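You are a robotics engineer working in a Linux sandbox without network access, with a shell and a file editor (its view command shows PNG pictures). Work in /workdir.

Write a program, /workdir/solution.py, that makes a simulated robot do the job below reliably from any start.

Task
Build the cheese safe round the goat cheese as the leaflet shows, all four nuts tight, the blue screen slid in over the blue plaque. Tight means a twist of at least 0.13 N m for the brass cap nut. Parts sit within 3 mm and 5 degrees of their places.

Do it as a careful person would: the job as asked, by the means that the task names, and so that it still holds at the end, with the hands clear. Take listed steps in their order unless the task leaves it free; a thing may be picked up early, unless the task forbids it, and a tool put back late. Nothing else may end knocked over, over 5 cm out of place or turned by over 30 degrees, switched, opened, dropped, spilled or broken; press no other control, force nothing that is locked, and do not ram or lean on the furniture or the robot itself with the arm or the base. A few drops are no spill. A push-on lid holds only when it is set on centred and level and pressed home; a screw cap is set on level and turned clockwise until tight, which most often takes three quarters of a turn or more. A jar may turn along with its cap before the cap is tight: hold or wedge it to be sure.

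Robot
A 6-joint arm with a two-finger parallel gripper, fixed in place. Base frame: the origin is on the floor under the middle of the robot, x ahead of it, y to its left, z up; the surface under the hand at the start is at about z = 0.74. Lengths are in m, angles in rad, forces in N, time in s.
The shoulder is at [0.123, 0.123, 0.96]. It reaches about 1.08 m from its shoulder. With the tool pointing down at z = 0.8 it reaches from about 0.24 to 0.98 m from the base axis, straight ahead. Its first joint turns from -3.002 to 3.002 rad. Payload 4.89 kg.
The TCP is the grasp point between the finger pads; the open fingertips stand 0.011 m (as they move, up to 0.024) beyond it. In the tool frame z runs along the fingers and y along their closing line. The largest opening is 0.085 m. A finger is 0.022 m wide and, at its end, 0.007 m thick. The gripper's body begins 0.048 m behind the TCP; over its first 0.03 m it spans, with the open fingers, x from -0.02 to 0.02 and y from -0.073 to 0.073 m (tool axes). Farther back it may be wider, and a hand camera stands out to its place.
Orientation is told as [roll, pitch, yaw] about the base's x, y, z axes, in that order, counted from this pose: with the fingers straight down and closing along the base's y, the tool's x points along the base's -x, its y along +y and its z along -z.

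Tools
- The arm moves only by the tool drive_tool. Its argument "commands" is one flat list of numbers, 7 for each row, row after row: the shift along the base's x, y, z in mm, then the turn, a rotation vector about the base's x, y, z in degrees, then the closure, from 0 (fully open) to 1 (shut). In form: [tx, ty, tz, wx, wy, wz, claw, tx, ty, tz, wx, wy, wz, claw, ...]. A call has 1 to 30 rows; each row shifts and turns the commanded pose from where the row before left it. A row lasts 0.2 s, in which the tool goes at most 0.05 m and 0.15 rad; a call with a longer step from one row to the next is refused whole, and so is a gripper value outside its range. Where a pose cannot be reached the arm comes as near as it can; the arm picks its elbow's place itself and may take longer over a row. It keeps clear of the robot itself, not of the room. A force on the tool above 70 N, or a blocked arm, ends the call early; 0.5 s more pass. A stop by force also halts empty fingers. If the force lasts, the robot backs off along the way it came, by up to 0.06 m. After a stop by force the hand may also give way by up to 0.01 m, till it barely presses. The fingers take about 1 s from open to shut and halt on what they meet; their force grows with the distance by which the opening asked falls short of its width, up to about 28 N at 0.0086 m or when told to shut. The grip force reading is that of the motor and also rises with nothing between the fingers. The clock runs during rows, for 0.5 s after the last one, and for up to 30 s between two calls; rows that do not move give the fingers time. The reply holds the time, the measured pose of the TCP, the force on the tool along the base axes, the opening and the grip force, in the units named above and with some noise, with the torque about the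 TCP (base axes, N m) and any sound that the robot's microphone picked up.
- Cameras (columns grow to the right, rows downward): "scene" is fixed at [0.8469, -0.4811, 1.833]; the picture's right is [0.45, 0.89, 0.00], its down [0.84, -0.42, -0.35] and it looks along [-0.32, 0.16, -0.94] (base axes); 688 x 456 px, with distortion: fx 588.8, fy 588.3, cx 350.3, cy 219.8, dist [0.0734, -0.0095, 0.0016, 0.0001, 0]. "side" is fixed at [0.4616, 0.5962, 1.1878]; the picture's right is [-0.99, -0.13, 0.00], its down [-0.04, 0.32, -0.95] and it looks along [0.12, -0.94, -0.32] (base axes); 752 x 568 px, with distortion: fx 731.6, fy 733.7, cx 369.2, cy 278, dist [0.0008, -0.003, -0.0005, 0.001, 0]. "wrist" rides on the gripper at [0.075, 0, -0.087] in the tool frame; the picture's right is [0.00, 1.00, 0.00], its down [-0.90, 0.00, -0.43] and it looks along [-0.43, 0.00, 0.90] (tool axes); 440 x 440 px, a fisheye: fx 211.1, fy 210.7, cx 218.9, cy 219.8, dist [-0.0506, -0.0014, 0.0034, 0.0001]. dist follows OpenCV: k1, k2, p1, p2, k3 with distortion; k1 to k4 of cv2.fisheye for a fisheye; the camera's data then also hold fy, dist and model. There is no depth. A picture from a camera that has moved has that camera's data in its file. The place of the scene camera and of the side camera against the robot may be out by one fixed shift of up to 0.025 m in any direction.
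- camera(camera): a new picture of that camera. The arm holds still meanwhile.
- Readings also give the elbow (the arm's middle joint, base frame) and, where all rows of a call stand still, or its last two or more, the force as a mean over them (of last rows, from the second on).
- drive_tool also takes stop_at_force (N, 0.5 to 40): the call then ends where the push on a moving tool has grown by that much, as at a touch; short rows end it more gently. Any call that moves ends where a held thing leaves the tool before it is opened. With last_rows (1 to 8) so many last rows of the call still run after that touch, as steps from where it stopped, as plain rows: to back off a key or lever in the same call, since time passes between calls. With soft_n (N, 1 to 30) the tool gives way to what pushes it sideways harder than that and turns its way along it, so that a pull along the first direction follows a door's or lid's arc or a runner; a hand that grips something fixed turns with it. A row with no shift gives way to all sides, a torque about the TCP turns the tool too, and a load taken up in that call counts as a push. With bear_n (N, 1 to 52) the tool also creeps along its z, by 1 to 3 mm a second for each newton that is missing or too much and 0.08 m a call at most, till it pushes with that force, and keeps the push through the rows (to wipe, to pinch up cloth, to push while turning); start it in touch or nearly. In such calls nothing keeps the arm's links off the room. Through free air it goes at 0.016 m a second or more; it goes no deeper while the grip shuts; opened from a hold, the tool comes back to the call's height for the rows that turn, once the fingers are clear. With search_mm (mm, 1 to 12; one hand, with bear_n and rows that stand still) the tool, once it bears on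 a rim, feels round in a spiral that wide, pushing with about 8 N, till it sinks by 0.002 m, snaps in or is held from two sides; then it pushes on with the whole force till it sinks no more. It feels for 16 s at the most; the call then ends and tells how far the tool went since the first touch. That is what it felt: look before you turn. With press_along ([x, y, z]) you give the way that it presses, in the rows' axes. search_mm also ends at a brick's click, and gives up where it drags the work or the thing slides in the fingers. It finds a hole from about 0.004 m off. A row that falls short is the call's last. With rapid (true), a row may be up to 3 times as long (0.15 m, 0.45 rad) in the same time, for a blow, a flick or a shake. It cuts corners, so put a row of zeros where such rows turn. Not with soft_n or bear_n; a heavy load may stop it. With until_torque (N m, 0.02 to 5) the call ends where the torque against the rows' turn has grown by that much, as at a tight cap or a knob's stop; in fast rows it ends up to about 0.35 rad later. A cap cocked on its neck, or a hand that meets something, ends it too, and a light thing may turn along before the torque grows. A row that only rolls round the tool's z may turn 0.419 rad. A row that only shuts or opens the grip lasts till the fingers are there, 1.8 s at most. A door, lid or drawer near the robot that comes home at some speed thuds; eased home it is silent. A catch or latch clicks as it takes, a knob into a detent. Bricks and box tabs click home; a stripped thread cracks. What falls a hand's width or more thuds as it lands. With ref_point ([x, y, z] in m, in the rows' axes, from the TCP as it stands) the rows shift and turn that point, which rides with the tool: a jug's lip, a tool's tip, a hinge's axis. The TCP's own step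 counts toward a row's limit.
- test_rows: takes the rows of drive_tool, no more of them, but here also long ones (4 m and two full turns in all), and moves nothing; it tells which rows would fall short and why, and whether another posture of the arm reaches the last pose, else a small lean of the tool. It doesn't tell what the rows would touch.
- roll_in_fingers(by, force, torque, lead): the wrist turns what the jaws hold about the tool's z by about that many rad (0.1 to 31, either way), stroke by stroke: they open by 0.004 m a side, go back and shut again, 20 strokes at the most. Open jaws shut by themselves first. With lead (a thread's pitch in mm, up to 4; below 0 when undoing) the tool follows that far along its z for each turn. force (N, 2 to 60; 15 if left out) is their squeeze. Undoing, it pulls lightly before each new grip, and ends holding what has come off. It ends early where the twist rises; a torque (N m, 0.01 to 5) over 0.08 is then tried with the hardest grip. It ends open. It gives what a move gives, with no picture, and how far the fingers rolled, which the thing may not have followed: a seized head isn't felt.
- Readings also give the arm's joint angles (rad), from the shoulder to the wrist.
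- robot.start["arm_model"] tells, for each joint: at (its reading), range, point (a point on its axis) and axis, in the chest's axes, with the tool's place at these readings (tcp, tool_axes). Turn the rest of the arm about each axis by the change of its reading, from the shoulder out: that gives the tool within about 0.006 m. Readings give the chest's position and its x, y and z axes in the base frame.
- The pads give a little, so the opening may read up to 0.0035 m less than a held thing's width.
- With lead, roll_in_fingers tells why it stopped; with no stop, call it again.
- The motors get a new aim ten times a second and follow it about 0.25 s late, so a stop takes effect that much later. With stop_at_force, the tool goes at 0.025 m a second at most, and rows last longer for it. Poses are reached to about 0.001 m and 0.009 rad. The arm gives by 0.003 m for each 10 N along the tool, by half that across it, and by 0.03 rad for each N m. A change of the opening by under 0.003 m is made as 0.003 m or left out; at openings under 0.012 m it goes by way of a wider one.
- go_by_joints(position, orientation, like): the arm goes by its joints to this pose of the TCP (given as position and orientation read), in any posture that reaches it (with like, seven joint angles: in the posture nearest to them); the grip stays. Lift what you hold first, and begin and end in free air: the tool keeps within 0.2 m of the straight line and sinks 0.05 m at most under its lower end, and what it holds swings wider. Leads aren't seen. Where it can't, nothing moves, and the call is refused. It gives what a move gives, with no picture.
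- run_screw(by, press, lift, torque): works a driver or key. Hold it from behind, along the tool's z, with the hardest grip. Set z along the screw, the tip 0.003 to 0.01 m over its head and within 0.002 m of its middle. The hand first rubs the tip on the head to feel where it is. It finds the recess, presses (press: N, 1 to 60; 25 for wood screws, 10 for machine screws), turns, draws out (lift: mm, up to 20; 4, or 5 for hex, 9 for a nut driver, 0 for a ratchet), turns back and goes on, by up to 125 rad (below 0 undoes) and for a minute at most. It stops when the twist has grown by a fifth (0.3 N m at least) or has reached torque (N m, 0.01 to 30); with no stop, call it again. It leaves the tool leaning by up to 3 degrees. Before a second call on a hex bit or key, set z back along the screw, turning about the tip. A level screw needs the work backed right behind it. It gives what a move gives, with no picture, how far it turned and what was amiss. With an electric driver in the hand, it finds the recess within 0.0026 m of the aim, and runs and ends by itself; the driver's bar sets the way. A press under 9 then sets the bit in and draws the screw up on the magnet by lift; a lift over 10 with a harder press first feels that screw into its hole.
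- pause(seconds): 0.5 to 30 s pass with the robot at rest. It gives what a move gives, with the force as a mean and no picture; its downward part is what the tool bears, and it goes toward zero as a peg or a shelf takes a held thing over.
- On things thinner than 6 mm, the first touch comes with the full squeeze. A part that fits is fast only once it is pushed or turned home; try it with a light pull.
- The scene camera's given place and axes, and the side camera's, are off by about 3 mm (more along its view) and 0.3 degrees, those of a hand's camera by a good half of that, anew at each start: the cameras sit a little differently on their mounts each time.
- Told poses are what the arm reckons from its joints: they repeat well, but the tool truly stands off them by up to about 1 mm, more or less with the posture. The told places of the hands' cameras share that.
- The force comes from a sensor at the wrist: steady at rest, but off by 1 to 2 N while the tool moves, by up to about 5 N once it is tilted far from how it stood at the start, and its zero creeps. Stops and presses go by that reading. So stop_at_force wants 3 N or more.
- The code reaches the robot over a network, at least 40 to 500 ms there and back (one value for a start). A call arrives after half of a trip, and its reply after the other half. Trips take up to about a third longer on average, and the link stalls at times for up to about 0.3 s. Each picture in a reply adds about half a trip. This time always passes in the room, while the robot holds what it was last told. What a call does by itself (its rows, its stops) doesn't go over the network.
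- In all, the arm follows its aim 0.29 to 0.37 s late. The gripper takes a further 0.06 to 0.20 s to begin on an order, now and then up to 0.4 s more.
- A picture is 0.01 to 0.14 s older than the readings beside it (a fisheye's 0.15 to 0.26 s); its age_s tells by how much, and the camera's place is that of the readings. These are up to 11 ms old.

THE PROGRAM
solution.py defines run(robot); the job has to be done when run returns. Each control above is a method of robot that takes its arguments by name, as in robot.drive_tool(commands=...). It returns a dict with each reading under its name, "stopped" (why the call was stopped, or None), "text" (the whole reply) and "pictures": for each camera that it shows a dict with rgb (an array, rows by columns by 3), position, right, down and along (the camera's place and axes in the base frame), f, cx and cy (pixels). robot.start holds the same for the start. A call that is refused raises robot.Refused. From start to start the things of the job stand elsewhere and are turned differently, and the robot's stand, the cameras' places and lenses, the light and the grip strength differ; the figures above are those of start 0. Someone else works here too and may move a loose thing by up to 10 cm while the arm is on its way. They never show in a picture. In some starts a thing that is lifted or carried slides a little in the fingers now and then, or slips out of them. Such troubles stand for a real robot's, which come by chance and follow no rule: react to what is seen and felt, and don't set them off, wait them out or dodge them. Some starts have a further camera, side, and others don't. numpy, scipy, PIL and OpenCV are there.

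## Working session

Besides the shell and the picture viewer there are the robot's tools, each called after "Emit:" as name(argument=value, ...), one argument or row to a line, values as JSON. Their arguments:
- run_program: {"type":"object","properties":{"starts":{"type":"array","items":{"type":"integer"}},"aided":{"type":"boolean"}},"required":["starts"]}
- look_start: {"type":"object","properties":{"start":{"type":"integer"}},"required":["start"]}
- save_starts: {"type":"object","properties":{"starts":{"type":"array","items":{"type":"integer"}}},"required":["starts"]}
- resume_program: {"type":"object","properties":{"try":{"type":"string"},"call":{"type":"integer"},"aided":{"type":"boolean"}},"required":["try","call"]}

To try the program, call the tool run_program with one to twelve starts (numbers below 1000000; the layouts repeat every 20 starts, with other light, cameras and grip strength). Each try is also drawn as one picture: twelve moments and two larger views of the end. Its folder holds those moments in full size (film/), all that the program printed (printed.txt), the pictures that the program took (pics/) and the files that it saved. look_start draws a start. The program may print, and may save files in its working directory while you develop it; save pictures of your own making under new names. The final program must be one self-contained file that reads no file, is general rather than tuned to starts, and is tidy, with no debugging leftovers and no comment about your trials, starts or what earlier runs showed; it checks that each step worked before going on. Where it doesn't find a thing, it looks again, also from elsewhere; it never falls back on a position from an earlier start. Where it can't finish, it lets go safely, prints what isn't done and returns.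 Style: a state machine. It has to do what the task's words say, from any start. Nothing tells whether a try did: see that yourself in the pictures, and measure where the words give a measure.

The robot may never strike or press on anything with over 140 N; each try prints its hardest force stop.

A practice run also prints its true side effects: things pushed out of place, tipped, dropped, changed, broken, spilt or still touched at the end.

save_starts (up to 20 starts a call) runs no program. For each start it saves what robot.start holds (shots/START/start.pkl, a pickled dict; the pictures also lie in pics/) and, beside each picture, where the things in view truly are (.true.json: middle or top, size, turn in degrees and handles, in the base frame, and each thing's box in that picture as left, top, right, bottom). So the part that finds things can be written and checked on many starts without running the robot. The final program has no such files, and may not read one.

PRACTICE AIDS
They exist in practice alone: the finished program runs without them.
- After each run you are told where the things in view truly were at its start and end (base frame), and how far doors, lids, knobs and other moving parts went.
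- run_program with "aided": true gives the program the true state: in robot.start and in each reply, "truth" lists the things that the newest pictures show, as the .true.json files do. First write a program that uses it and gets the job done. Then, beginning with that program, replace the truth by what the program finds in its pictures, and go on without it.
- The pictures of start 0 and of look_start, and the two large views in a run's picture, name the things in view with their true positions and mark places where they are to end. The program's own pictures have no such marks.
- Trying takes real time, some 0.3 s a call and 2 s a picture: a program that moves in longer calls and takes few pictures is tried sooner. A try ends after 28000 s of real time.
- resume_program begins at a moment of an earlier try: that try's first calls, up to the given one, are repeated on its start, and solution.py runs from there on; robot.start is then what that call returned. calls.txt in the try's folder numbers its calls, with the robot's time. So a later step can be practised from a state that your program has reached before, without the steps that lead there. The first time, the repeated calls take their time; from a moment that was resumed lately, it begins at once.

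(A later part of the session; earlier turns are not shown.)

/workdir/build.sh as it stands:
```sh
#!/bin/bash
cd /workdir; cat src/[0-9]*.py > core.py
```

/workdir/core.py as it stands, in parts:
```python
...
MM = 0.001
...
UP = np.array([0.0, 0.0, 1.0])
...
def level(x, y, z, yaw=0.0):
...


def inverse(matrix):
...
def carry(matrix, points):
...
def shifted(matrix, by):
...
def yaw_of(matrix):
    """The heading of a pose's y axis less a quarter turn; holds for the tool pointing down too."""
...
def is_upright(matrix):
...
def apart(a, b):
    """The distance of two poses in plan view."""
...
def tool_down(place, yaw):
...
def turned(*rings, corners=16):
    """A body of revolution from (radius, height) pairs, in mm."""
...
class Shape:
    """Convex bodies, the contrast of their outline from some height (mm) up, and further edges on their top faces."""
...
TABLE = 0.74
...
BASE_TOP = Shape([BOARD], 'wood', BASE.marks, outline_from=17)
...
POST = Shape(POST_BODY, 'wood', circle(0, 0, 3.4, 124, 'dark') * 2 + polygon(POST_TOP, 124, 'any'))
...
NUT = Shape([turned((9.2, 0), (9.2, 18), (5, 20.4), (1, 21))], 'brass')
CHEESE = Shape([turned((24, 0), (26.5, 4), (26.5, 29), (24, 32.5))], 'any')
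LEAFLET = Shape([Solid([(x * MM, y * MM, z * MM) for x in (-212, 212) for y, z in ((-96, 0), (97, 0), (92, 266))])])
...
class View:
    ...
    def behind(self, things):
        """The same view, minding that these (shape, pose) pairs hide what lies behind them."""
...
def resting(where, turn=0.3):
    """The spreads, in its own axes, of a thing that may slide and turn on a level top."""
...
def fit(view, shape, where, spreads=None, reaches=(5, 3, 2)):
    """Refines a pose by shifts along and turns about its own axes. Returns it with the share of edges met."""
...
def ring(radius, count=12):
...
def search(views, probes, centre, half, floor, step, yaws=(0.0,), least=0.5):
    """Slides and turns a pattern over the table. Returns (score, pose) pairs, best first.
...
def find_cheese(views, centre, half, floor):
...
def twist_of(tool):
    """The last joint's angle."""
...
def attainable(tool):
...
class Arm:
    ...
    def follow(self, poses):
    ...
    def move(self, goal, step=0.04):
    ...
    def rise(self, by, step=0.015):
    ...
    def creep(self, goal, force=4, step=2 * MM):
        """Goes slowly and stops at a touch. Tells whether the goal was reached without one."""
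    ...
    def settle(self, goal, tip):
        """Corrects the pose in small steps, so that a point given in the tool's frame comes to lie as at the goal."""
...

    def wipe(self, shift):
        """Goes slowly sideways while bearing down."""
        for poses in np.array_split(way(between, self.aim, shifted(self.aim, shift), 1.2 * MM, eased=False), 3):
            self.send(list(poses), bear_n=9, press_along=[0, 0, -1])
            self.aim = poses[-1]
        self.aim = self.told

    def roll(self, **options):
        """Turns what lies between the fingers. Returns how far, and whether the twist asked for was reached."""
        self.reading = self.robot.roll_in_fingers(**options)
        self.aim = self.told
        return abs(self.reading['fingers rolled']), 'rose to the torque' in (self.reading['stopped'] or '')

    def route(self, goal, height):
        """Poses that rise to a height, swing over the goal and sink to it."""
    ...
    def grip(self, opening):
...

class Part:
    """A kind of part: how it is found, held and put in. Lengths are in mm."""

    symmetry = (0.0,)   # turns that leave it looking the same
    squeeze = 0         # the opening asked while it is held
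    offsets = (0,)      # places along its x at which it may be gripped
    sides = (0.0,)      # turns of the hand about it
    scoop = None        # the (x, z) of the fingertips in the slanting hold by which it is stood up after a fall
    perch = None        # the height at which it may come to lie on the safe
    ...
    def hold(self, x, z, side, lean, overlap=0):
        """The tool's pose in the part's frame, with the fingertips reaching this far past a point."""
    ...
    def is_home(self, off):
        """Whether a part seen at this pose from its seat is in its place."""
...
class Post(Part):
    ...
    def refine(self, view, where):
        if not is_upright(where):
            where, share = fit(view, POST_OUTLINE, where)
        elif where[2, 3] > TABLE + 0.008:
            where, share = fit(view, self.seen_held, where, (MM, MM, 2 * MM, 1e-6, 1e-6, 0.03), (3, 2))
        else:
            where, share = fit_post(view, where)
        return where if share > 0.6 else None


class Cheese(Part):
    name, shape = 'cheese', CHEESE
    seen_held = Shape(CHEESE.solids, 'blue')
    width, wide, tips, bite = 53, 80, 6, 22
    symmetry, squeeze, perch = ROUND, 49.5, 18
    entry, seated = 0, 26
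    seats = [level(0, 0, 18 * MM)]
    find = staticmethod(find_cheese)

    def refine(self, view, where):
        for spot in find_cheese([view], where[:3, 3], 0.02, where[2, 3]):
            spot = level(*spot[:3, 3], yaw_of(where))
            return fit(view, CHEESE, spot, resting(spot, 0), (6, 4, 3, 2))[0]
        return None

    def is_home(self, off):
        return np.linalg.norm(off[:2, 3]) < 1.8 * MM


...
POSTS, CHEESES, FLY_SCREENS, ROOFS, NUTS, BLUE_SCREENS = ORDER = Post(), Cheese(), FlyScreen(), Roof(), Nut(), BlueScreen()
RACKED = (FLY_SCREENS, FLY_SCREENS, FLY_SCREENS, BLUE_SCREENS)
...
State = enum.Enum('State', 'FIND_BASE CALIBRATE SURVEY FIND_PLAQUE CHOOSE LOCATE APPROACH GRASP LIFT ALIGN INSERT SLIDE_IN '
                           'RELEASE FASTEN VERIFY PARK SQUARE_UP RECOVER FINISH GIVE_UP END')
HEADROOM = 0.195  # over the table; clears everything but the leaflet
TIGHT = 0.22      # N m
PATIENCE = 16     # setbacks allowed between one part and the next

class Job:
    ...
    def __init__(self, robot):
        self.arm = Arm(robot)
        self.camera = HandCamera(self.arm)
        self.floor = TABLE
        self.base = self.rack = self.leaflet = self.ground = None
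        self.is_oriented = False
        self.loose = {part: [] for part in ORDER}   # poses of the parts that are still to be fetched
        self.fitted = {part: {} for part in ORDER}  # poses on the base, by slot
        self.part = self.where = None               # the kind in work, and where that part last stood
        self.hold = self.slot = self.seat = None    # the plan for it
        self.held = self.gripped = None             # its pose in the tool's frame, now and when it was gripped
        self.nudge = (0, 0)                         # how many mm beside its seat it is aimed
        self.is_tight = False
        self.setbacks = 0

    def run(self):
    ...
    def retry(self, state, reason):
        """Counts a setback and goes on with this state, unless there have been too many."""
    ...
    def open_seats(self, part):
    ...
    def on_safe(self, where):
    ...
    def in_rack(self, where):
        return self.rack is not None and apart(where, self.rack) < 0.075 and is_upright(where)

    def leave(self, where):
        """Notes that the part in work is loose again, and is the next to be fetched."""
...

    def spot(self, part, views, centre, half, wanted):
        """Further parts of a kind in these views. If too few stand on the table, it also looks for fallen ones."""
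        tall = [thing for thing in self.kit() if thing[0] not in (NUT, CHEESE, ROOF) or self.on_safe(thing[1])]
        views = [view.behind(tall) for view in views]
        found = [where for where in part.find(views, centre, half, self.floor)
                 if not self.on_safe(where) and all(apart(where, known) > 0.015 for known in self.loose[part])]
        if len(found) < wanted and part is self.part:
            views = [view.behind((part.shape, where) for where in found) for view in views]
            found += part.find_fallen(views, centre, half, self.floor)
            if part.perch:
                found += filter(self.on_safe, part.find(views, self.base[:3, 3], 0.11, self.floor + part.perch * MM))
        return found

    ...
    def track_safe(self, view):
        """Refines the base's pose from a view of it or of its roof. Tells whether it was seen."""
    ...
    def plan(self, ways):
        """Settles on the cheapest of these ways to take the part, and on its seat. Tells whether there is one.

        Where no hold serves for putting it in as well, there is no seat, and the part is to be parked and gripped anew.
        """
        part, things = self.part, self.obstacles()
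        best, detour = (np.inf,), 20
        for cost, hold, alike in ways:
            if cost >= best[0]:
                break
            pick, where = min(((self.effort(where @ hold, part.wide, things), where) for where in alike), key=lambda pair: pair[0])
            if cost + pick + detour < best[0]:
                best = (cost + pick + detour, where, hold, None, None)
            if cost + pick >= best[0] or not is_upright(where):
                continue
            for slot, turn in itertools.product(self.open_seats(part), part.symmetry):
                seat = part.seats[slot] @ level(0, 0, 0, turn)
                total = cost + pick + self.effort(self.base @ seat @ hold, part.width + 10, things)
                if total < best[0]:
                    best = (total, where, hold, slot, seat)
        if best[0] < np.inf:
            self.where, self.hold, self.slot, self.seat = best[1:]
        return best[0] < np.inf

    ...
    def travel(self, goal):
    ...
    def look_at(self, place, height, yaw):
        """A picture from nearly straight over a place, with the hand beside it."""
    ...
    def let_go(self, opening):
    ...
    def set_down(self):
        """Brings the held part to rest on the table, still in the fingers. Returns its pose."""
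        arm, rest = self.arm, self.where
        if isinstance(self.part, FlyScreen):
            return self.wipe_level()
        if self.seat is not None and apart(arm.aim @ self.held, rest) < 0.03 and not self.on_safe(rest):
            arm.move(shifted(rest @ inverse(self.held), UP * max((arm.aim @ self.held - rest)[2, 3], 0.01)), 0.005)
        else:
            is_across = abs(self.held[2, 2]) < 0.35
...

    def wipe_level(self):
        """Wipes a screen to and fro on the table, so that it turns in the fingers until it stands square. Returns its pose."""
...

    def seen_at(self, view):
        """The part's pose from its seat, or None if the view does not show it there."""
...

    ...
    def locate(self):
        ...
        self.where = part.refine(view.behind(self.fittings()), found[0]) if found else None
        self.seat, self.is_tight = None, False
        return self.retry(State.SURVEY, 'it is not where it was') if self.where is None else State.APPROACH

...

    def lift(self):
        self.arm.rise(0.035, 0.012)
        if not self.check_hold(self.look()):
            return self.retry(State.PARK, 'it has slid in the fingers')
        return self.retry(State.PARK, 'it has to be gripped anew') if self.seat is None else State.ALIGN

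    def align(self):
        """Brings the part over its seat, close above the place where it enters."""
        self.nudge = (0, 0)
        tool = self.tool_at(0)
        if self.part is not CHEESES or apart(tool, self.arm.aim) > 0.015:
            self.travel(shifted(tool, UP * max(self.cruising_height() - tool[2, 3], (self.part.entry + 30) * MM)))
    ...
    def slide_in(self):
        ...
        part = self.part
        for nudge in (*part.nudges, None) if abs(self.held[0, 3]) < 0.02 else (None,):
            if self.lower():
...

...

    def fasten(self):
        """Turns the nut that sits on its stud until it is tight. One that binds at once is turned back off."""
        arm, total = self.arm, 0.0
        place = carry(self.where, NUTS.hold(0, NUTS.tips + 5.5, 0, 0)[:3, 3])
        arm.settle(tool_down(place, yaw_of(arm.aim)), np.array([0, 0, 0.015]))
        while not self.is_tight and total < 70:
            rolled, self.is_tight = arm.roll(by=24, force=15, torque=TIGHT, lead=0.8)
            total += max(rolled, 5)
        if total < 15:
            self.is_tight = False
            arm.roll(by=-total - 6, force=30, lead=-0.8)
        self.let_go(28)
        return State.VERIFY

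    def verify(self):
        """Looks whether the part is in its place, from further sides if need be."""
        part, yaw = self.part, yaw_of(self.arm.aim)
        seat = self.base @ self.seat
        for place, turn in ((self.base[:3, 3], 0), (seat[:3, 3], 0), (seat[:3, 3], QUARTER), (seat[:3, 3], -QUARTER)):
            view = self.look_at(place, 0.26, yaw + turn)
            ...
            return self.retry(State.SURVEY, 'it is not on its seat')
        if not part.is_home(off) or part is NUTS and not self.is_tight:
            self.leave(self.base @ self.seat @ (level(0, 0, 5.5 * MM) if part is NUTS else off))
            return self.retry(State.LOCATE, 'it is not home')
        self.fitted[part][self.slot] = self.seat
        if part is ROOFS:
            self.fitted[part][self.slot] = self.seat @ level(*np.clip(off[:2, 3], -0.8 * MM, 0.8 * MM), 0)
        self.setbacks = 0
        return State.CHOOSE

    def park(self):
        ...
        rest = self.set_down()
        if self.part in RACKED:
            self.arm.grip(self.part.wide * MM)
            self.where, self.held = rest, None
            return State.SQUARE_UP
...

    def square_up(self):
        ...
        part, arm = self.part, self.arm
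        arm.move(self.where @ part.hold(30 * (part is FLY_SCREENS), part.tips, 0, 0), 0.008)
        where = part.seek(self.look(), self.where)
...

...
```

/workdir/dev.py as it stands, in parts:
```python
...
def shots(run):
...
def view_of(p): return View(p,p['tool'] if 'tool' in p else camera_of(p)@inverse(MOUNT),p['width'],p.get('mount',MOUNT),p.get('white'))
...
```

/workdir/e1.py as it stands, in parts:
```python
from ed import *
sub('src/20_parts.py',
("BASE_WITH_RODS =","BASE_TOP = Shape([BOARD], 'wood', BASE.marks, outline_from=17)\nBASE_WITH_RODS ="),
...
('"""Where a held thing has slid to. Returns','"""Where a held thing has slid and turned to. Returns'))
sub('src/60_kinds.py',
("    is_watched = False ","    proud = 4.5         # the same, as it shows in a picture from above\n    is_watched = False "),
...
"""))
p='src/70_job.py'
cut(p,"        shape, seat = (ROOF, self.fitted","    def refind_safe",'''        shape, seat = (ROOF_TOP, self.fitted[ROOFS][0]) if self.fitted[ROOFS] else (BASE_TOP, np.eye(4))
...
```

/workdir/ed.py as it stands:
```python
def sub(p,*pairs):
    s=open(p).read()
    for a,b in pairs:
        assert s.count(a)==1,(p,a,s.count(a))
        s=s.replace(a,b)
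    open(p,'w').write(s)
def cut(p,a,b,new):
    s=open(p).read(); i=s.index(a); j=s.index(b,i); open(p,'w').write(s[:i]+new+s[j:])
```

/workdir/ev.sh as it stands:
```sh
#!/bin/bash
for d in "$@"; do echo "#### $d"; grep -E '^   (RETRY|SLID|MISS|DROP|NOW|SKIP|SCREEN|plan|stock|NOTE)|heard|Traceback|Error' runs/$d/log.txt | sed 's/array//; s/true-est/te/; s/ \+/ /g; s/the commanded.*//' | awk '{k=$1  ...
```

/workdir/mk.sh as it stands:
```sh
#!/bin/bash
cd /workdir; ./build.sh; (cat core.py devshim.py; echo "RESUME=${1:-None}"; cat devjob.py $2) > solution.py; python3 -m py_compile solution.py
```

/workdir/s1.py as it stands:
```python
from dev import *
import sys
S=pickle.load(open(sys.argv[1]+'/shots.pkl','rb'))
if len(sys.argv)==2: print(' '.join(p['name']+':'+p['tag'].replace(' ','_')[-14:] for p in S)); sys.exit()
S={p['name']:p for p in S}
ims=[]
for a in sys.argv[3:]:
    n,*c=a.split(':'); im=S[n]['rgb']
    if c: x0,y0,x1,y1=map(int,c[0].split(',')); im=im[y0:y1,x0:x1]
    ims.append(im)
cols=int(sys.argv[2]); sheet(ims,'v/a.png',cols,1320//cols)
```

Emit:
resume_program(
  try="023_start17",
  call=505,
  aided=true,
)

```text
start 17: the program ran to its end; ended at 1920 s after 74 calls; force stops 0; side effects: none; picture: runs/024_start17/film.png
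truly, at the start (base frame, m): cheese safe base middle [0.365, -0.371, 0.817], turned -126.0 degrees; grooved post middle [0.518, -0.491, 0.802], turned 21.0 degrees; grooved post middle [0.617, -0.379, 0.802], turned -128.0 degrees; grooved post middle [0.703, -0.36, 0.802], turned 43.0 degrees; grooved post middle [0.665, -0.428, 0.802], turned 91.0 degrees; fly screen middle [0.5, -0.184, 0.805], turned -43.0 degrees; fly screen middle [0.526, -0.156, 0.805], turned -43.0 degrees; fly screen middle [0.552, -0.129, 0.805], turned -43.0 degrees; blue sliding screen middle [0.578, -0.101, 0.824], turned -43.0 degrees; slotted roof board middle [0.125, -0.525, 0.758], turned -128.0 degrees; dry goat cheese middle [0.18, -0.735, 0.756], turned 9.0 degrees; brass cap nut middle [0.45, -0.557, 0.751], turned -63.0 degrees; brass cap nut middle [0.373, -0.67, 0.751], turned -30.0 degrees; brass cap nut middle [0.278, -0.651, 0.751], turned 124.0 degrees; brass cap nut middle [0.347, -0.581, 0.751], turned -56.0 degrees; screen holder middle [0.539, -0.143, 0.756], turned -133.0 degrees
truly, at the end (base frame, m): cheese safe base middle [0.361, -0.371, 0.817], turned -127.0 degrees; grooved post middle [0.377, -0.482, 0.816], turned 53.0 degrees; grooved post middle [0.346, -0.259, 0.816], turned -126.0 degrees; grooved post middle [0.473, -0.356, 0.816], turned 142.0 degrees; grooved post middle [0.249, -0.386, 0.816], turned -36.0 degrees; fly screen middle [0.41, -0.307, 0.818], turned -37.0 degrees; fly screen middle [0.313, -0.434, 0.818], turned -37.0 degrees; fly screen middle [0.602, -0.44, 0.743], turned -142.0 degrees; blue sliding screen middle [0.578, -0.101, 0.824], turned -43.0 degrees; slotted roof board middle [0.362, -0.37, 0.896], turned -127.0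 degrees; dry goat cheese middle [0.362, -0.371, 0.774], turned 42.0 degrees; brass cap nut middle [0.376, -0.483, 0.898], turned 171.0 degrees; brass cap nut middle [0.474, -0.356, 0.898], turned -23.0 degrees; brass cap nut middle [0.346, -0.259, 0.898], turned 139.0 degrees; brass cap nut middle [0.249, -0.386, 0.898], turned -91.0 degrees; leaflet middle [0.553, -0.692, 0.873], turned -140.0 degrees
as is zero [-0.06, 0.18, 0.04] grip 0.0185 20.2 F [1.3, 0.6, -1.0] T [-0.01, 0.07, 0.06]
    [ 0.14  0.15  0.1   0.08  0.1   0.05  0.03 -0.05 -0.04 -0.05 -0.08 -0.06  0.02 -0.07] F [6.4, 1.8, -0.5]
again zero [-0.05, 0.17, 0.03] grip 0.0181 20.8 F [0.1, -2.9, -0.8] T [-0.13, 0.28, 0.09]
    [ 0.15  0.09  0.05  0.04 -0.01  0.   -0.04 -0.06 -0.08  0.04] F [5.6, 2.2, 0.2]
2 up zero [-0.03, 0.14, 0.03] grip 0.0181 20.6 F [-0.8, -2.6, -0.7] T [-0.1, 0.15, 0.07]
    [ 0.19  0.1   0.09  0.05  0.02 -0.02  0.03 -0.03] F [5.0, -0.1, -1.1]
2 down zero [-0.08, 0.06, 0.02] grip 0.0181 20.7 F [-0.9, -1.7, -0.5] T [-0.15, 0.14, 0.03]
    [ 0.19  0.16  0.12  0.1   0.07 -0.01 -0.08 -0.02] F [5.1, 0.4, -1.1]
centred zero [-0.08, 0.07, 0.01] grip 0.0181 20.9 F [0.4, 0.2, -1.2] T [-0.15, 0.17, 0.03]
    [ 0.18  0.15  0.13  0.1   0.09  0.01 -0.05  0.04] F [5.1, 0.8, -0.8]
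0.22 15 0]]
fingers rolled: 3.997
strokes: 3 1885.5
0.22 30 0]]
fingers rolled: 3.997
strokes: 3 1907.9
0.18 15 0]]
fingers rolled: 0.175
strokes: 2
stopped: the twist at the wrist rose to the torque asked for 1920.2
```

```bash
cd /workdir && cat > t4.py <<'E'
from dev import *
import glob
for run in sorted(glob.glob('runs/020*')+glob.glob('runs/022*')+glob.glob('runs/023*')):
    S=shots(run[5:]); row=[]
    for n,p in S.items():
        if not (p['tag']=='VERIFY:cheese' or run.endswith('023_start17') and p['tag']=='LOCATE:cheese' and int(n)>220) or 'base' not in p: continue
        v=view_of(p); T=p['read']['truth']; x=[x for x in T if x['name']=='dry goat cheese'][0]; b=[x for x in T if x['name']=='cheese safe base'][0]
        seat=p['base']@CHEESES.seats[0]; vb=v.behind([(POST,p['base']@s) for s in POSTS.seats])
        f=search([vb],[('rind', 32, np.vstack([ring(10, 6), ring(20)]), 2), ('base', 10, ring(40, 16), 1)],seat[:3,3],0.02,seat[2,3],3*MM,least=0)
        base,_=fit(vb,BASE_TOP,p['base'],(3*MM,3*MM,2*MM,1e-6,1e-6,0.03),(4,3,2))
        tr=(np.array(x['centre'][:2])-b['centre'][:2])*1000; r='%s sc %.2f true %s'%(n,f[0][0] if f else -1,tr.round(0))
        for sh in (CHEESE,CHEESES.seen_held):
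            s0=f[0][1] if f else seat
            w,s=fit(vb,sh,s0,resting(s0,0),(6,4,3,2)); r+=' | %.2f %s'%(s,((w-base)[:2,3]*1000-tr).round(1))
        print(run[7:],r)
E
python3 t4.py
```

```text
0_start10 163 sc 0.98 true [-3.  0.] | 0.70 [ 0.4 -0.1] | 0.60 [-0.5  1.7]
0_start10 181 sc 0.97 true [1. 0.] | 0.72 [-0.3 -0.5] | 0.64 [-1.1  1.4]
0_start11 161 sc 0.98 true [ 1. -1.] | 0.88 [-1.9 -1.2] | 0.72 [-1.2 -0.2]
0_start4 153 sc 0.95 true [ 1. -1.] | 0.68 [-0.8  0.4] | 0.64 [-0.5  2.2]
0_start5 149 sc 0.97 true [ 0. -1.] | 0.76 [ 0.1 -0.6] | 0.56 [-0.4 -0.8]
0_start6 154 sc 0.95 true [0. 1.] | 0.68 [-1.6 -0.3] | 0.70 [ 0.8 -0.2]
0_start7 149 sc 0.97 true [ 1. -1.] | 0.88 [-1.2  2.4] | 0.80 [-1.3  1.4]
0_start8 164 sc 0.94 true [-1.  0.] | 0.82 [-0.7  0.1] | 0.60 [-1.  -0.6]
0_start9 155 sc 0.97 true [ 0. -1.] | 0.72 [-0.   0.1] | 0.74 [0.9 1.8]
2_start12 162 sc 0.97 true [0. 1.] | 0.74 [-0.9 -1.1] | 0.70 [0.1 0.6]
2_start13 172 sc 0.96 true [ 0. -1.] | 0.66 [-1.1 -0. ] | 0.58 [-0.7  1.7]
2_start13 174 sc 0.96 true [ 0. -1.] | 0.72 [-0.9  0.9] | 0.60 [-1.3  0.4]
2_start14 153 sc 0.97 true [0. 0.] | 0.74 [-0.6 -1.1] | 0.84 [-0.1 -1.1]
2_start15 160 sc 0.96 true [1. 0.] | 0.80 [-1.6  1.2] | 0.70 [-1.7 -0.2]
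2_start16 147 sc 0.97 true [0. 0.] | 0.78 [-0.1  1.3] | 0.74 [0.7 0.5]
2_start17 218 sc 0.96 true [ 1. -1.] | 0.78 [-2.  -1.1] | 0.54 [-1.  -1.8]
2_start17 220 sc 0.97 true [ 1. -1.] | 0.84 [-2.3 -1.1] | 0.58 [-2.2 -1.3]
2_start17 222 sc 0.98 true [ 1. -1.] | 0.90 [-1.4  1.1] | 0.58 [0.4 0.3]
2_start18 158 sc 0.93 true [0. 2.] | 0.72 [-0.7 -1.2] | 0.76 [-0.7 -1.2]
2_start19 157 sc 0.96 true [-1.  1.] | 0.78 [-0.7 -0.9] | 0.70 [-1.  -1.3]
2_start21 183 sc 0.97 true [-1.  2.] | 0.68 [-0.6 -1.4] | 0.78 [ 0.1 -1. ]
2_start23 200 sc 0.95 true [0. 0.] | 0.72 [ 0.1 -0.2] | 0.76 [0.2 1.3]
3_start17 214 sc 0.94 true [0. 0.] | 0.78 [-1.3 -0.9] | 0.50 [-0.5 -0.9]
3_start17 216 sc 0.94 true [0. 0.] | 0.68 [-1.2 -1. ] | 0.50 [-1.4 -0.9]
3_start17 218 sc 0.95 true [0. 0.] | 0.70 [-0.1  1.2] | 0.54 [-0.4 -2. ]
3_start17 220 sc 0.97 true [0. 0.] | 0.84 [ 0.5 -1. ] | 0.52 [-1.7 -1.4]
3_start17 229 sc -1.00 true [0. 0.] | 0.00 [0. 0.] | 0.00 [0. 0.]
3_start17 237 sc 0.96 true [0. 0.] | 0.76 [-1.   1.3] | 0.52 [ 1.  -1.1]
3_start17 255 sc 0.94 true [1. 0.] | 0.80 [-1. -1.] | 0.56 [-1.1 -1.6]
3_start17 257 sc 0.92 true [1. 0.] | 0.74 [-1.2 -0.9] | 0.56 [-1.3 -1.7]
3_start17 259 sc 0.96 true [1. 0.] | 0.90 [-1.8  0.5] | 0.64 [0.9 0.8]
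```

```bash
cd /workdir && cat > t4.py <<'E'
from dev import *
import glob
D=[];A=[]
for run in sorted(glob.glob('runs/020*')+glob.glob('runs/022*')+glob.glob('runs/023*')):
    S=shots(run[5:])
    for n,p in S.items():
        if p['tag'] not in('VERIFY:cheese','APPROACH:cheese','LOCATE:cheese') or 'base' not in p: continue
        v=view_of(p); T=p['read']['truth']; x=[x for x in T if x['name']=='dry goat cheese']; b=[x for x in T if x['name']=='cheese safe base']
        if not x: continue
        x=x[0]
        if p['tag'][0]=='V':
            vb=v.behind([(POST,p['base']@s) for s in POSTS.seats]); base,_=fit(vb,BASE_TOP,p['base'],(3*MM,3*MM,2*MM,1e-6,1e-6,0.03),(4,3,2))
            tr=base[:2,3]+np.array(x['centre'][:2])-b[0]['centre'][:2]; z=p['floor']+0.018
        else:
            vb=v; tr=np.array(x['centre'][:2]); z=p['floor']
            if x['centre'][2]>0.76: continue
        f=find_cheese([vb],tr,0.02,z)
        if f: D.append((p['tag'][0],vb,f[0],tr,run[7:],x['size']))
print([d[5] for d in D if d[0]=='V'][:8])
for c in ('any','blue'):
  for r in (24.5,25.3,26,26.5):
    sh=Shape([turned((r-2.5, 0), (r, 4), (r, 29), (r-2.5, 32.5))],c); o=''
    for t in 'VLA' if c=='any' else 'V':
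        E=[]
        for tag,vb,s0,tr,_,_ in D:
            if tag==t: w,s=fit(vb,sh,s0,resting(s0,0),(6,4,3,2)); E.append((np.linalg.norm(w[:2,3]-tr)*1000,s))
        E=np.array(E); o+=' | %s rms %.2f max %.1f share %.2f min %.2f'%(t,np.sqrt((E[:,0]**2).mean()),E[:,0].max(),E[:,1].mean(),E[:,1].min())
    print(c,r,o)
E
python3 t4.py; python3 s1.py runs/023_start17 4 229 196 198 237
```

```text
[[0.054, 0.054, 0.033], [0.054, 0.054, 0.033], [0.054, 0.054, 0.033], [0.054, 0.054, 0.033], [0.054, 0.054, 0.033], [0.054, 0.054, 0.033], [0.054, 0.054, 0.033], [0.054, 0.054, 0.033]]
any 24.5  | V rms 2.86 max 3.9 share 0.67 min 0.54 | L rms 3.11 max 5.0 share 0.65 min 0.52 | A rms 3.96 max 4.9 share 0.64 min 0.44
any 25.3  | V rms 2.30 max 3.9 share 0.76 min 0.54 | L rms 2.27 max 4.1 share 0.80 min 0.68 | A rms 3.21 max 4.5 share 0.59 min 0.47
any 26  | V rms 1.95 max 2.9 share 0.80 min 0.60 | L rms 1.99 max 3.7 share 0.79 min 0.66 | A rms 2.07 max 3.0 share 0.66 min 0.56
any 26.5  | V rms 1.50 max 2.6 share 0.77 min 0.66 | L rms 1.61 max 3.0 share 0.74 min 0.58 | A rms 1.38 max 2.4 share 0.70 min 0.64
blue 24.5  | V rms 3.67 max 4.9 share 0.40 min 0.31
blue 25.3  | V rms 3.07 max 4.9 share 0.46 min 0.38
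blue 26  | V rms 2.32 max 3.2 share 0.54 min 0.44
blue 26.5  | V rms 1.63 max 2.6 share 0.64 min 0.46Traceback (most recent call last):
  File "/workdir/s1.py", line 8, in <module>
    n,*c=a.split(':'); im=S[n]['rgb']
                          ~^^^
KeyError: '198'
```

View /workdir/v/a.png

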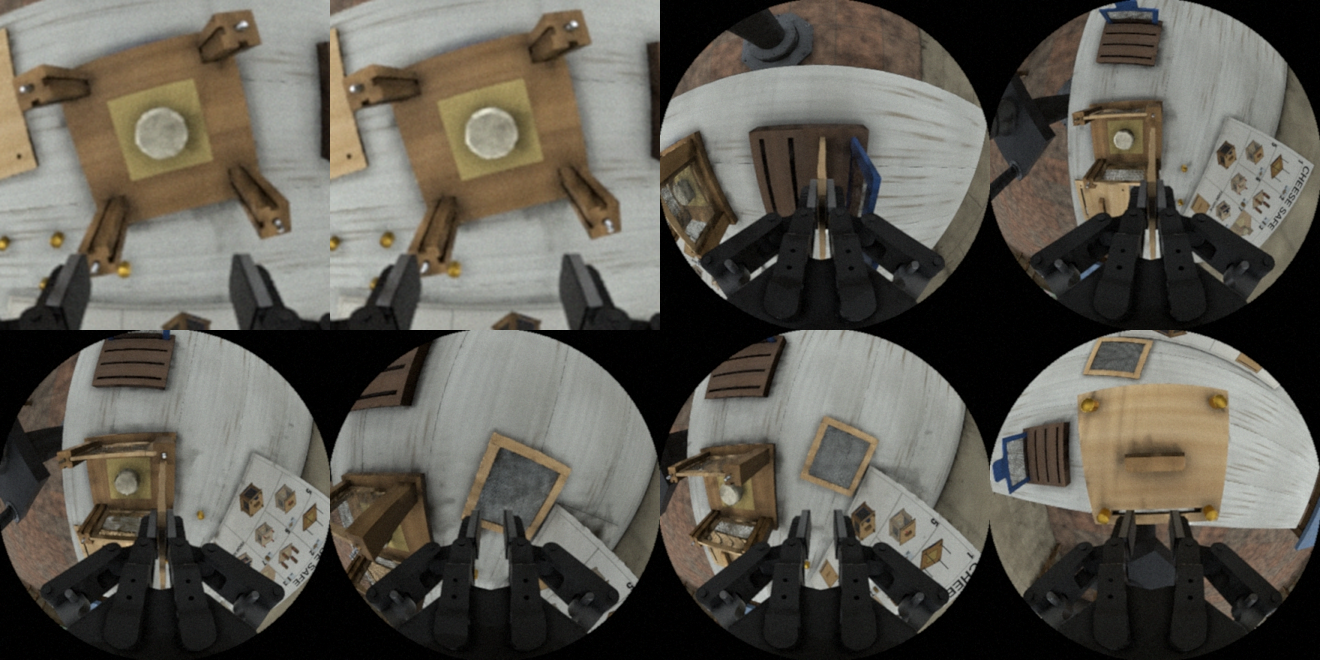

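```bash
cd /workdir && sed -i 's/for r in (24.5,25.3,26,26.5):/for r,b in ((27,2.5),(27.5,2.5),(28,2.5),(28.5,2.5),(27,1),(27.5,1),(28,1),(28,4),(27,0.1)):/; s/turned((r-2.5, 0), (r, 4), (r, 29), (r-2.5, 32.5))/turned((r-b, 0), (r, 4), (r, 29), (r-b, 33))/; s/print(c,r,o)/print(c,r,b,o)/' t4.py && python3 t4.py; python3 s1.py runs/023_start17 | tr ' ' '\n' | grep -i cheese | tr '\n' ' '; python3 s1.py runs/023_start17 3 229 237 195
```

```text
[[0.054, 0.054, 0.033], [0.054, 0.054, 0.033], [0.054, 0.054, 0.033], [0.054, 0.054, 0.033], [0.054, 0.054, 0.033], [0.054, 0.054, 0.033], [0.054, 0.054, 0.033], [0.054, 0.054, 0.033]]
any 27 2.5  | V rms 1.04 max 2.6 share 0.82 min 0.66 | L rms 0.94 max 2.1 share 0.80 min 0.66 | A rms 1.04 max 1.5 share 0.76 min 0.68
any 27.5 2.5  | V rms 0.92 max 3.2 share 0.85 min 0.66 | L rms 0.94 max 2.4 share 0.87 min 0.72 | A rms 1.20 max 2.1 share 0.85 min 0.61
any 28 2.5  | V rms 1.00 max 2.5 share 0.79 min 0.60 | L rms 1.33 max 2.7 share 0.81 min 0.64 | A rms 1.58 max 3.2 share 0.69 min 0.56
any 28.5 2.5  | V rms 1.76 max 3.1 share 0.67 min 0.52 | L rms 2.66 max 6.2 share 0.68 min 0.52 | A rms 2.37 max 3.5 share 0.56 min 0.40
any 27 1  | V rms 1.04 max 2.6 share 0.82 min 0.66 | L rms 1.14 max 2.7 share 0.80 min 0.63 | A rms 1.14 max 3.1 share 0.76 min 0.58
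any 27.5 1  | V rms 0.92 max 3.2 share 0.85 min 0.66 | L rms 0.93 max 2.4 share 0.87 min 0.67 | A rms 1.33 max 3.2 share 0.65 min 0.52
any 28 1  | V rms 1.01 max 2.5 share 0.79 min 0.60 | L rms 1.76 max 4.5 share 0.79 min 0.58 | A rms 2.09 max 3.4 share 0.59 min 0.45
any 28 4  | V rms 1.00 max 2.5 share 0.79 min 0.60 | L rms 1.33 max 2.7 share 0.81 min 0.64 | A rms 1.43 max 2.4 share 0.74 min 0.65
any 27 0.1  | V rms 0.96 max 3.3 share 0.85 min 0.59 | L rms 0.90 max 2.0 share 0.87 min 0.70 | A rms 1.62 max 3.7 share 0.66 min 0.53
blue 27 2.5  | V rms 1.00 max 1.9 share 0.86 min 0.62
blue 27.5 2.5  | V rms 0.74 max 1.3 share 0.96 min 0.72
blue 28 2.5  | V rms 0.68 max 1.6 share 0.96 min 0.88
blue 28.5 2.5  | V rms 1.07 max 2.6 share 0.79 min 0.54
blue 27 1  | V rms 1.00 max 1.9 share 0.86 min 0.62
blue 27.5 1  | V rms 0.74 max 1.3 share 0.96 min 0.74
blue 28 1  | V rms 0.69 max 1.6 share 0.96 min 0.90
blue 28 4  | V rms 0.68 max 1.6 share 0.96 min 0.88
blue 27 0.1  | V rms 0.96 max 1.7 share 0.93 min 0.67
194:LOCATE:cheese 196:PPROACH:cheese 199:GRASP:cheese 201:LIFT:cheese 203:ALIGN:cheese 208:ALIGN:cheese 214:VERIFY:cheese 216:VERIFY:cheese 218:VERIFY:cheese 220:VERIFY:cheese 222:SURVEY:cheese 224:SURVEY:cheese 226:SURVEY:cheese 229:LOCATE:cheese 231:SURVEY:cheese 233:SURVEY:cheese 235:SURVEY:cheese 237:LOCATE:cheese 239:PPROACH:cheese 242:GRASP:cheese 244:LIFT:cheese 245:ALIGN:cheese 248:ALIGN:cheese 255:VERIFY:cheese 257:VERIFY:cheese 259:VERIFY:cheese Traceback (most recent call last):
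  File "/workdir/s1.py", line 8, in <module>
    n,*c=a.split(':'); im=S[n]['rgb']
                          ~^^^
KeyError: '195'
```

View /workdir/v/a.png

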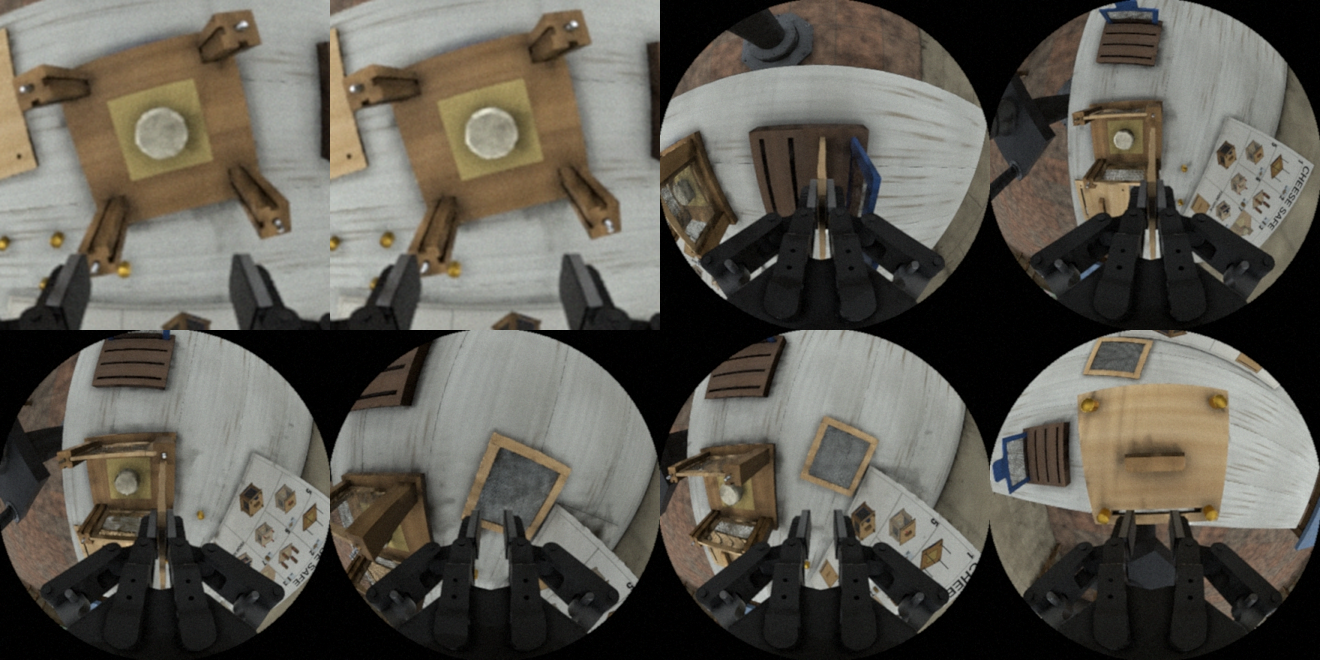

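```bash
cd /workdir && cat > e2.py <<'E'
from ed import *
sub('src/20_parts.py',
("CHEESE = Shape([turned((24, 0), (26.5, 4), (26.5, 29), (24, 32.5))], 'any')",
 "CHEESE = Shape([turned((24.7, 0), (27.2, 4), (27.2, 29), (24.7, 33))], 'any')\nCHEESE_ON_STRAW = Shape([turned((25.2, 0), (27.7, 4), (27.7, 29), (25.2, 33))], 'blue')"))
sub('src/60_kinds.py',
("    seen_held = Shape(CHEESE.solids, 'blue')\n","    seen_held = CHEESE_ON_STRAW\n"),
("            return fit(view, CHEESE, spot, resting(spot, 0), (6, 4, 3, 2))[0]","            return fit(view, CHEESE_ON_STRAW if is_raised(spot) else CHEESE, spot, resting(spot, 0), (6, 4, 3, 2))[0]"),
("elif where[2, 3] > TABLE + 0.008:","elif is_raised(where):"),
("class Part:","def is_raised(where):\n    return where[2, 3] > TABLE + 0.008\n\n\nclass Part:"),
("        return np.linalg.norm(off[:2, 3]) < 1.8 * MM","        return np.linalg.norm(off[:2, 3]) < 2 * MM"))
cut('src/50_arm.py','    def wipe(self','    def roll(self','')
p='src/70_job.py'
sub(p,
("TIGHT = 0.22      # N m\n","TWISTS = (0.2, 0.2, 0.2, 0.175, 0.175, 0.155)  # N m asked of a nut in turn; a weak grip slips before the first\nENGAGED = 15      # rad that a nut turns at least on a well-started thread\n"),
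("        self.is_tight = False\n        self.setbacks = 0\n","        self.turned = 0.0                           # how far the nut in work has been screwed on\n        self.setbacks = 0\n"),
("apart(where, self.rack) < 0.075 and is_upright(where)","apart(where, self.rack) < 0.075 and is_upright(where) and where[2, 3] < self.floor + 0.02"),
("            if cost + pick >= best[0] or not is_upright(where):","            if cost + pick >= best[0] or not is_upright(where) or not is_centred(hold):"),
("        self.seat, self.is_tight = None, False\n","        self.seat = None\n"),
("        if isinstance(self.part, FlyScreen):\n            return self.wipe_level()\n","        if self.part in RACKED:\n            return self.stand_on_rack()\n"),
("(*part.nudges, None) if abs(self.held[0, 3]) < 0.02 else (None,):","(*part.nudges, None):"),
("""    def lift(self):
        self.arm.rise(0.035, 0.012)
""","""    def lift(self):
        \"\"\"Lifts the part. A nut on the safe is tried with a light pull first, as it may be on its thread.\"\"\"
        start = self.arm.aim
        if self.part is NUTS and self.on_safe(self.where) and not self.arm.creep(shifted(start, UP * 8 * MM), 4, MM):
            self.arm.move(start)
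            self.slot = min(self.open_seats(NUTS), key=lambda slot: apart(self.base @ NUTS.seats[slot], self.where))
            self.seat = NUTS.seats[self.slot]
            return State.RELEASE
        self.turned = 0.0
        self.arm.rise(0.035, 0.012)
"""),
("            self.arm.grip(self.part.wide * MM)\n            self.where, self.held = rest, None","            self.arm.grip(15 * MM)\n            self.where, self.held = rest, None"),
("part.hold(30 * (part is FLY_SCREENS), part.tips, 0, 0), 0.008)","part.hold(0, part.tips, 0, 0), 0.008)"),
("""        if not part.is_home(off) or part is NUTS and not self.is_tight:
            self.leave(self.base @ self.seat @ (level(0, 0, 5.5 * MM) if part is NUTS else off))
            return self.retry(State.LOCATE, 'it is not home')
        self.fitted[part][self.slot] = self.seat
        if part is ROOFS:
            self.fitted[part][self.slot] = self.seat @ level(*np.clip(off[:2, 3], -0.8 * MM, 0.8 * MM), 0)
        self.setbacks = 0
        return State.CHOOSE
""","""        if part is NUTS or not part.is_home(off):
            self.leave(self.base @ self.seat @ off)
            return self.retry(State.LOCATE, 'it is not home')
        return self.done(self.seat @ level(*np.clip(off[:2, 3], -0.8 * MM, 0.8 * MM), 0) if part is ROOFS else self.seat)
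"""),
("    def spot(self, part","""    def done(self, seat):
        \"\"\"Notes that the part in work is in its place.\"\"\"
        self.fitted[self.part][self.slot] = seat
        self.where, self.setbacks = None, 0
        return State.CHOOSE

    def spot(self, part"""),
)
sub('src/60_kinds.py',("class Part:","def is_centred(hold):\n    return abs(hold[0, 3]) < 0.02\n\n\nclass Part:"))
cut(p,"    def wipe_level","    def seen_at",'''    def stand_on_rack(self):
        """Stands a screen on top of the rack. Held off its middle, it comes down slantwise, which turns it square if it has sagged."""
        arm = self.arm
        rest = max((self.rack @ level(0, -38 * MM, 32 * MM, turn) for turn in (0, np.pi)), key=self.merit_of_turn)
        tool, slant = rest @ inverse(self.held), UP + rest[:3, 0] * (not is_centred(inverse(self.held)))
        start = shifted(tool, slant * 0.045)
        if apart(arm.aim, start) < 0.15:
            arm.follow(arm.route(start, start[2, 3]))
        else:
            self.travel(start)
        arm.creep(shifted(tool, slant * -8 * MM), 4, 2 * MM)
        return level(*(arm.told @ self.held)[:2, 3], rest[2, 3], yaw_of(rest))

''')
sub(p,("rest = max((self.rack @ level(0, -38 * MM, 32 * MM, turn) for turn in (0, np.pi)), key=self.merit_of_turn)",
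"rest = min((self.rack @ level(0, -38 * MM, 32 * MM, turn) for turn in (0, np.pi)),\n                   key=lambda option: abs(twist_of(option @ inverse(self.held)) - twist_of(arm.aim)) + 9 * (not attainable(option @ inverse(self.held))))"))
cut(p,"    def fasten(self)","    def verify(self)",'''    def fasten(self):
        """Turns the nut that sits on its stud until it is tight. One that binds at once is turned back off."""
        arm, is_tight = self.arm, False
        place = carry(self.where, NUTS.hold(0, NUTS.tips + 5.5, 0, 0)[:3, 3])
        arm.settle(tool_down(place, yaw_of(arm.aim)), np.array([0, 0, 0.015]))
        for twist in TWISTS:
            rolled, is_tight = arm.roll(by=24, force=15, torque=twist, lead=0.8)
            self.turned += rolled
            if is_tight or not rolled:
                break
        if is_tight and self.turned < ENGAGED:
            arm.roll(by=-self.turned - 6, force=30, lead=-0.8)
        self.let_go(28)
        if not is_tight or self.turned < ENGAGED:
            return State.VERIFY
        self.track_safe(self.look_at(self.base[:3, 3], 0.26, yaw_of(arm.aim)).behind([(NUT, self.where)]))
        return self.done(self.seat)

''')
E
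python3 e2.py && ./mk.sh None && grep -n "is_tight\|TIGHT" core.py
```

```text
1749:        arm, is_tight = self.arm, False
1753:            rolled, is_tight = arm.roll(by=24, force=15, torque=twist, lead=0.8)
1755:            if is_tight or not rolled:
1757:        if is_tight and self.turned < ENGAGED:
1760:        if not is_tight or self.turned < ENGAGED:
```

```bash
cd /workdir && ./mk.sh "('023_start17',305)"
```

```text
(no output)
```

Emit:
resume_program(
  try="023_start17",
  call=305,
  aided=true,
)

```text
start 17: the program ran to its end; ended at 1216 s after 189 calls; force stops 0; side effects: none; picture: runs/025_start17/film.png
truly, at the start (base frame, m): cheese safe base middle [0.365, -0.371, 0.817], turned -126.0 degrees; grooved post middle [0.518, -0.491, 0.802], turned 21.0 degrees; grooved post middle [0.617, -0.379, 0.802], turned -128.0 degrees; grooved post middle [0.703, -0.36, 0.802], turned 43.0 degrees; grooved post middle [0.665, -0.428, 0.802], turned 91.0 degrees; fly screen middle [0.5, -0.184, 0.805], turned -43.0 degrees; fly screen middle [0.526, -0.156, 0.805], turned -43.0 degrees; fly screen middle [0.552, -0.129, 0.805], turned -43.0 degrees; blue sliding screen middle [0.578, -0.101, 0.824], turned -43.0 degrees; slotted roof board middle [0.125, -0.525, 0.758], turned -128.0 degrees; dry goat cheese middle [0.18, -0.735, 0.756], turned 9.0 degrees; brass cap nut middle [0.45, -0.557, 0.751], turned -63.0 degrees; brass cap nut middle [0.373, -0.67, 0.751], turned -30.0 degrees; brass cap nut middle [0.278, -0.651, 0.751], turned 124.0 degrees; brass cap nut middle [0.347, -0.581, 0.751], turned -56.0 degrees; screen holder middle [0.539, -0.143, 0.756], turned -133.0 degrees
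truly, at the end (base frame, m): cheese safe base middle [0.366, -0.368, 0.817], turned -126.0 degrees; grooved post middle [0.383, -0.48, 0.816], turned 53.0 degrees; grooved post middle [0.349, -0.256, 0.816], turned -125.0 degrees; grooved post middle [0.478, -0.351, 0.816], turned 143.0 degrees; grooved post middle [0.254, -0.385, 0.816], turned -36.0 degrees; fly screen middle [0.413, -0.303, 0.818], turned -36.0 degrees; fly screen middle [0.317, -0.432, 0.818], turned -37.0 degrees; fly screen middle [0.429, -0.416, 0.818], turned -127.0 degrees; blue sliding screen middle [0.578, -0.101, 0.824], turned -43.0 degrees; slotted roof board middle [0.366, -0.367, 0.896], turned -127.0 degrees; dry goat cheese middle [0.365, -0.37, 0.774], turned 44.0 degrees; brass cap nut middle [0.594, -0.513, 0.749], turned 90.0 degrees; brass cap nut middle [0.37, -0.695, 0.749], turned 18.0 degrees; brass cap nut middle [0.328, -0.71, 0.749], turned 44.0 degrees; brass cap nut middle [0.254, -0.385, 0.898], turned -93.0 degrees; leaflet middle [0.553, -0.692, 0.873], turned -140.0 degrees
fly screen: it has to be gripped anew
nut: stopped in row 5: the held thing left the tool; the commanded pose is now the measured one
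nut: it has to be gripped anew
nut: it has to be gripped anew
nut: stopped in row 6: the arm was blocked (forearm on something outside); the commanded pose is now the measured one
nut: stopped in row 6: the arm was blocked (forearm on something outside); the commanded pose is now the measured one
nut: stopped in row 15: the held thing left the tool; the commanded pose is now the measured one
nut: the hand cannot get at it
nut: stopped in row 6: the held thing left the tool; the commanded pose is now the measured one
nut: the hand cannot get at it
nut: stopped in row 7: the held thing left the tool; the commanded pose is now the measured one
nut: the hand cannot get at it
nut: the hand cannot get at it
nut: the hand cannot get at it
nut: the hand cannot get at it
nut: the hand cannot get at it
nut: the hand cannot get at it
nut: the hand cannot get at it
Not done: 3 x nut, 1 x blue screen
```

```bash
cd /workdir && W=170 ./ev.sh 025_start17; L=runs/025_start17/log.txt; awk '/== LIFT:fly/{f=1} f{print} /== VERIFY:fly/{exit}' $L | grep -v track | cut -c1-130
```

```text
#### 025_start17
 plan fly screen hold x -44 lean 0 None
 RETRY fly screen LIFT -> PARK #314 it has to be gripped anew
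 SLID roof LIFT #348 (-0.4 0.0 -2.1 | -0 -1 0) True te (([0.07, 0.82, 0.4 ]), 0)
 RETRY nut ALIGN -> RECOVER #405 stopped in row 5: the held thing left the tool; 
 DROP nut from [ 449.4 -557.98 135.82] origin [ 449.21 -557.47] base [ 364.1 -366.91] t 4.2
 NOW [([0.454, -0.535, 0.749], 90)]
 plan nut hold x -19 lean -90 None
 NOTE lying te [ 0.44 -0.54 0.68] 90 -14.0 76
 RETRY nut LIFT -> PARK #419 it has to be gripped anew
 plan nut hold x -18 lean -45 None
 NOTE lying te [0.32 0.09 0.68] 90 165.0 -105
 RETRY nut LIFT -> PARK #435 it has to be gripped anew
 RETRY nut PARK -> RECOVER #438 stopped in row 6: the arm was blocked (forearm on something outside); 
 RETRY nut PARK -> RECOVER #441 stopped in row 6: the arm was blocked (forearm on something outside); 
 #442 drive 16 z 824.7 F [1.3, 1.6, -0.8] w 0.0 17.4 heard: thud | hardest press of base, trunk or arm so far: 75 N | stops so far: 2 | stopped in row 15: the held thing 
 RETRY nut PARK -> RECOVER #442 stopped in row 15: the held thing left the tool; 
 DROP nut from [ 524.56 -486.6 57.86] origin [ 526.48 -455.97] base [ 364.55 -366.29] t 23.0
 NOW [([0.594, -0.513, 0.749], 90)]
 RETRY nut APPROACH -> LOCATE #449 the hand cannot get at it
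 #459 drive 21 z 950.7 F [0.5, 0.0, -1.0] w 0.0 16.7 heard: thud | hardest press of base, trunk or arm so far: 75 N | stops so far: 2 | stopped in row 6: the held thing l
 RETRY nut ALIGN -> RECOVER #459 stopped in row 6: the held thing left the tool; 
 DROP nut from [ 278.2 -650.84 183.02] origin [ 278. -651.08] base [ 366.01 -366.8 ] t 4.5
 NOW [([0.594, -0.513, 0.749], 90), ([0.328, -0.71, 0.749], 90)]
 RETRY nut APPROACH -> LOCATE #466 the hand cannot get at it
 RETRY nut LIFT -> RECOVER #474 stopped in row 7: the held thing left the tool; 
 DROP nut from [ 371.69 -669.88 34.48] origin [ 372.24 -669.97] base [ 365.79 -366.78] t 2.1
 NOW [([0.594, -0.513, 0.749], 90), ([0.37, -0.695, 0.749], 90), ([0.328, -0.71, 0.749], 90)]
 RETRY nut APPROACH -> LOCATE #481 the hand cannot get at it
 RETRY nut APPROACH -> LOCATE #483 the hand cannot get at it
== LIFT:fly screen call 312 t 697
  #313 drive 7 z 897.9 F [0.1, -0.7, -1.3] w 5.9 19.8 
   RETRY fly screen LIFT -> PARK #314 it has to be gripped anew
== PARK:fly screen call 314 t 699
  #315 drive 7 z 935.4 F [0.0, -0.4, -1.4] w 5.9 19.7 
  #316 drive 30 4 z 894.2 F [0.2, -1.2, 1.0] w 5.9 20.0 
  #317 drive 8 4 z 890.9 F [-0.4, -0.6, 0.5] w 5.9 19.9 stopped in row 5: touch
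  #318 drive 3 z 889.9 F [-0.17, -0.67, -0.18] w 14.8 0.0 
== SQUARE_UP:fly screen call 318 t 712
  #319 drive 10 z 890.0 F [-0.8, -0.5, -1.2] w 14.8 0.1 
  #321 drive 2 z 890.1 F [-0.2, -0.7, -1.1] w 14.8 0.1 
== GRASP:fly screen call 321 t 716
  #322 drive 3 z 890.2 F [-0.06, -0.52, -1.04] w 5.9 20.0 
== LIFT:fly screen call 323 t 718
  #324 drive 7 z 925.1 F [0.5, -0.7, -1.2] w 5.9 19.7 
== ALIGN:fly screen call 325 t 720
  #326 drive 22 z 1071.4 F [0.2, -0.9, -1.2] w 5.9 19.9 
  #328 drive 2 z 1071.4 F [0.1, -1.0, -1.0] w 5.9 19.8 
  #329 drive 24 3.5 z 1001.7 F [0.0, -0.5, -0.3] w 5.9 19.3 
  #331 drive 2 z 1001.8 F [-0.3, -0.5, -1.0] w 5.9 19.8 
== SLIDE_IN:fly screen call 331 t 734
  #332 drive 23 3.5 z 977.9 F [-0.1, -0.5, -0.4] w 5.9 19.5 
  #333 drive 30 3.5 z 891.2 F [-0.3, -0.7, -0.7] w 5.9 19.7 
  #334 drive 2 3.5 z 885.4 F [-0.1, -0.3, -1.1] w 5.9 20.2 
  #335 drive 15 3.5 z 876.4 F [0.2, -0.5, -0.4] w 5.9 19.9 stopped in row 12: touch
   lower fly screen 0.3
== RELEASE:fly screen call 335 t 751
  #336 drive 3 z 876.4 F [0.3, -0.46, -0.37] w 18.1 0.0 
  #337 drive 7 z 916.1 F [0.1, -0.3, -1.1] w 18.1 0.1 
== VERIFY:fly screen call 337 t 754
```

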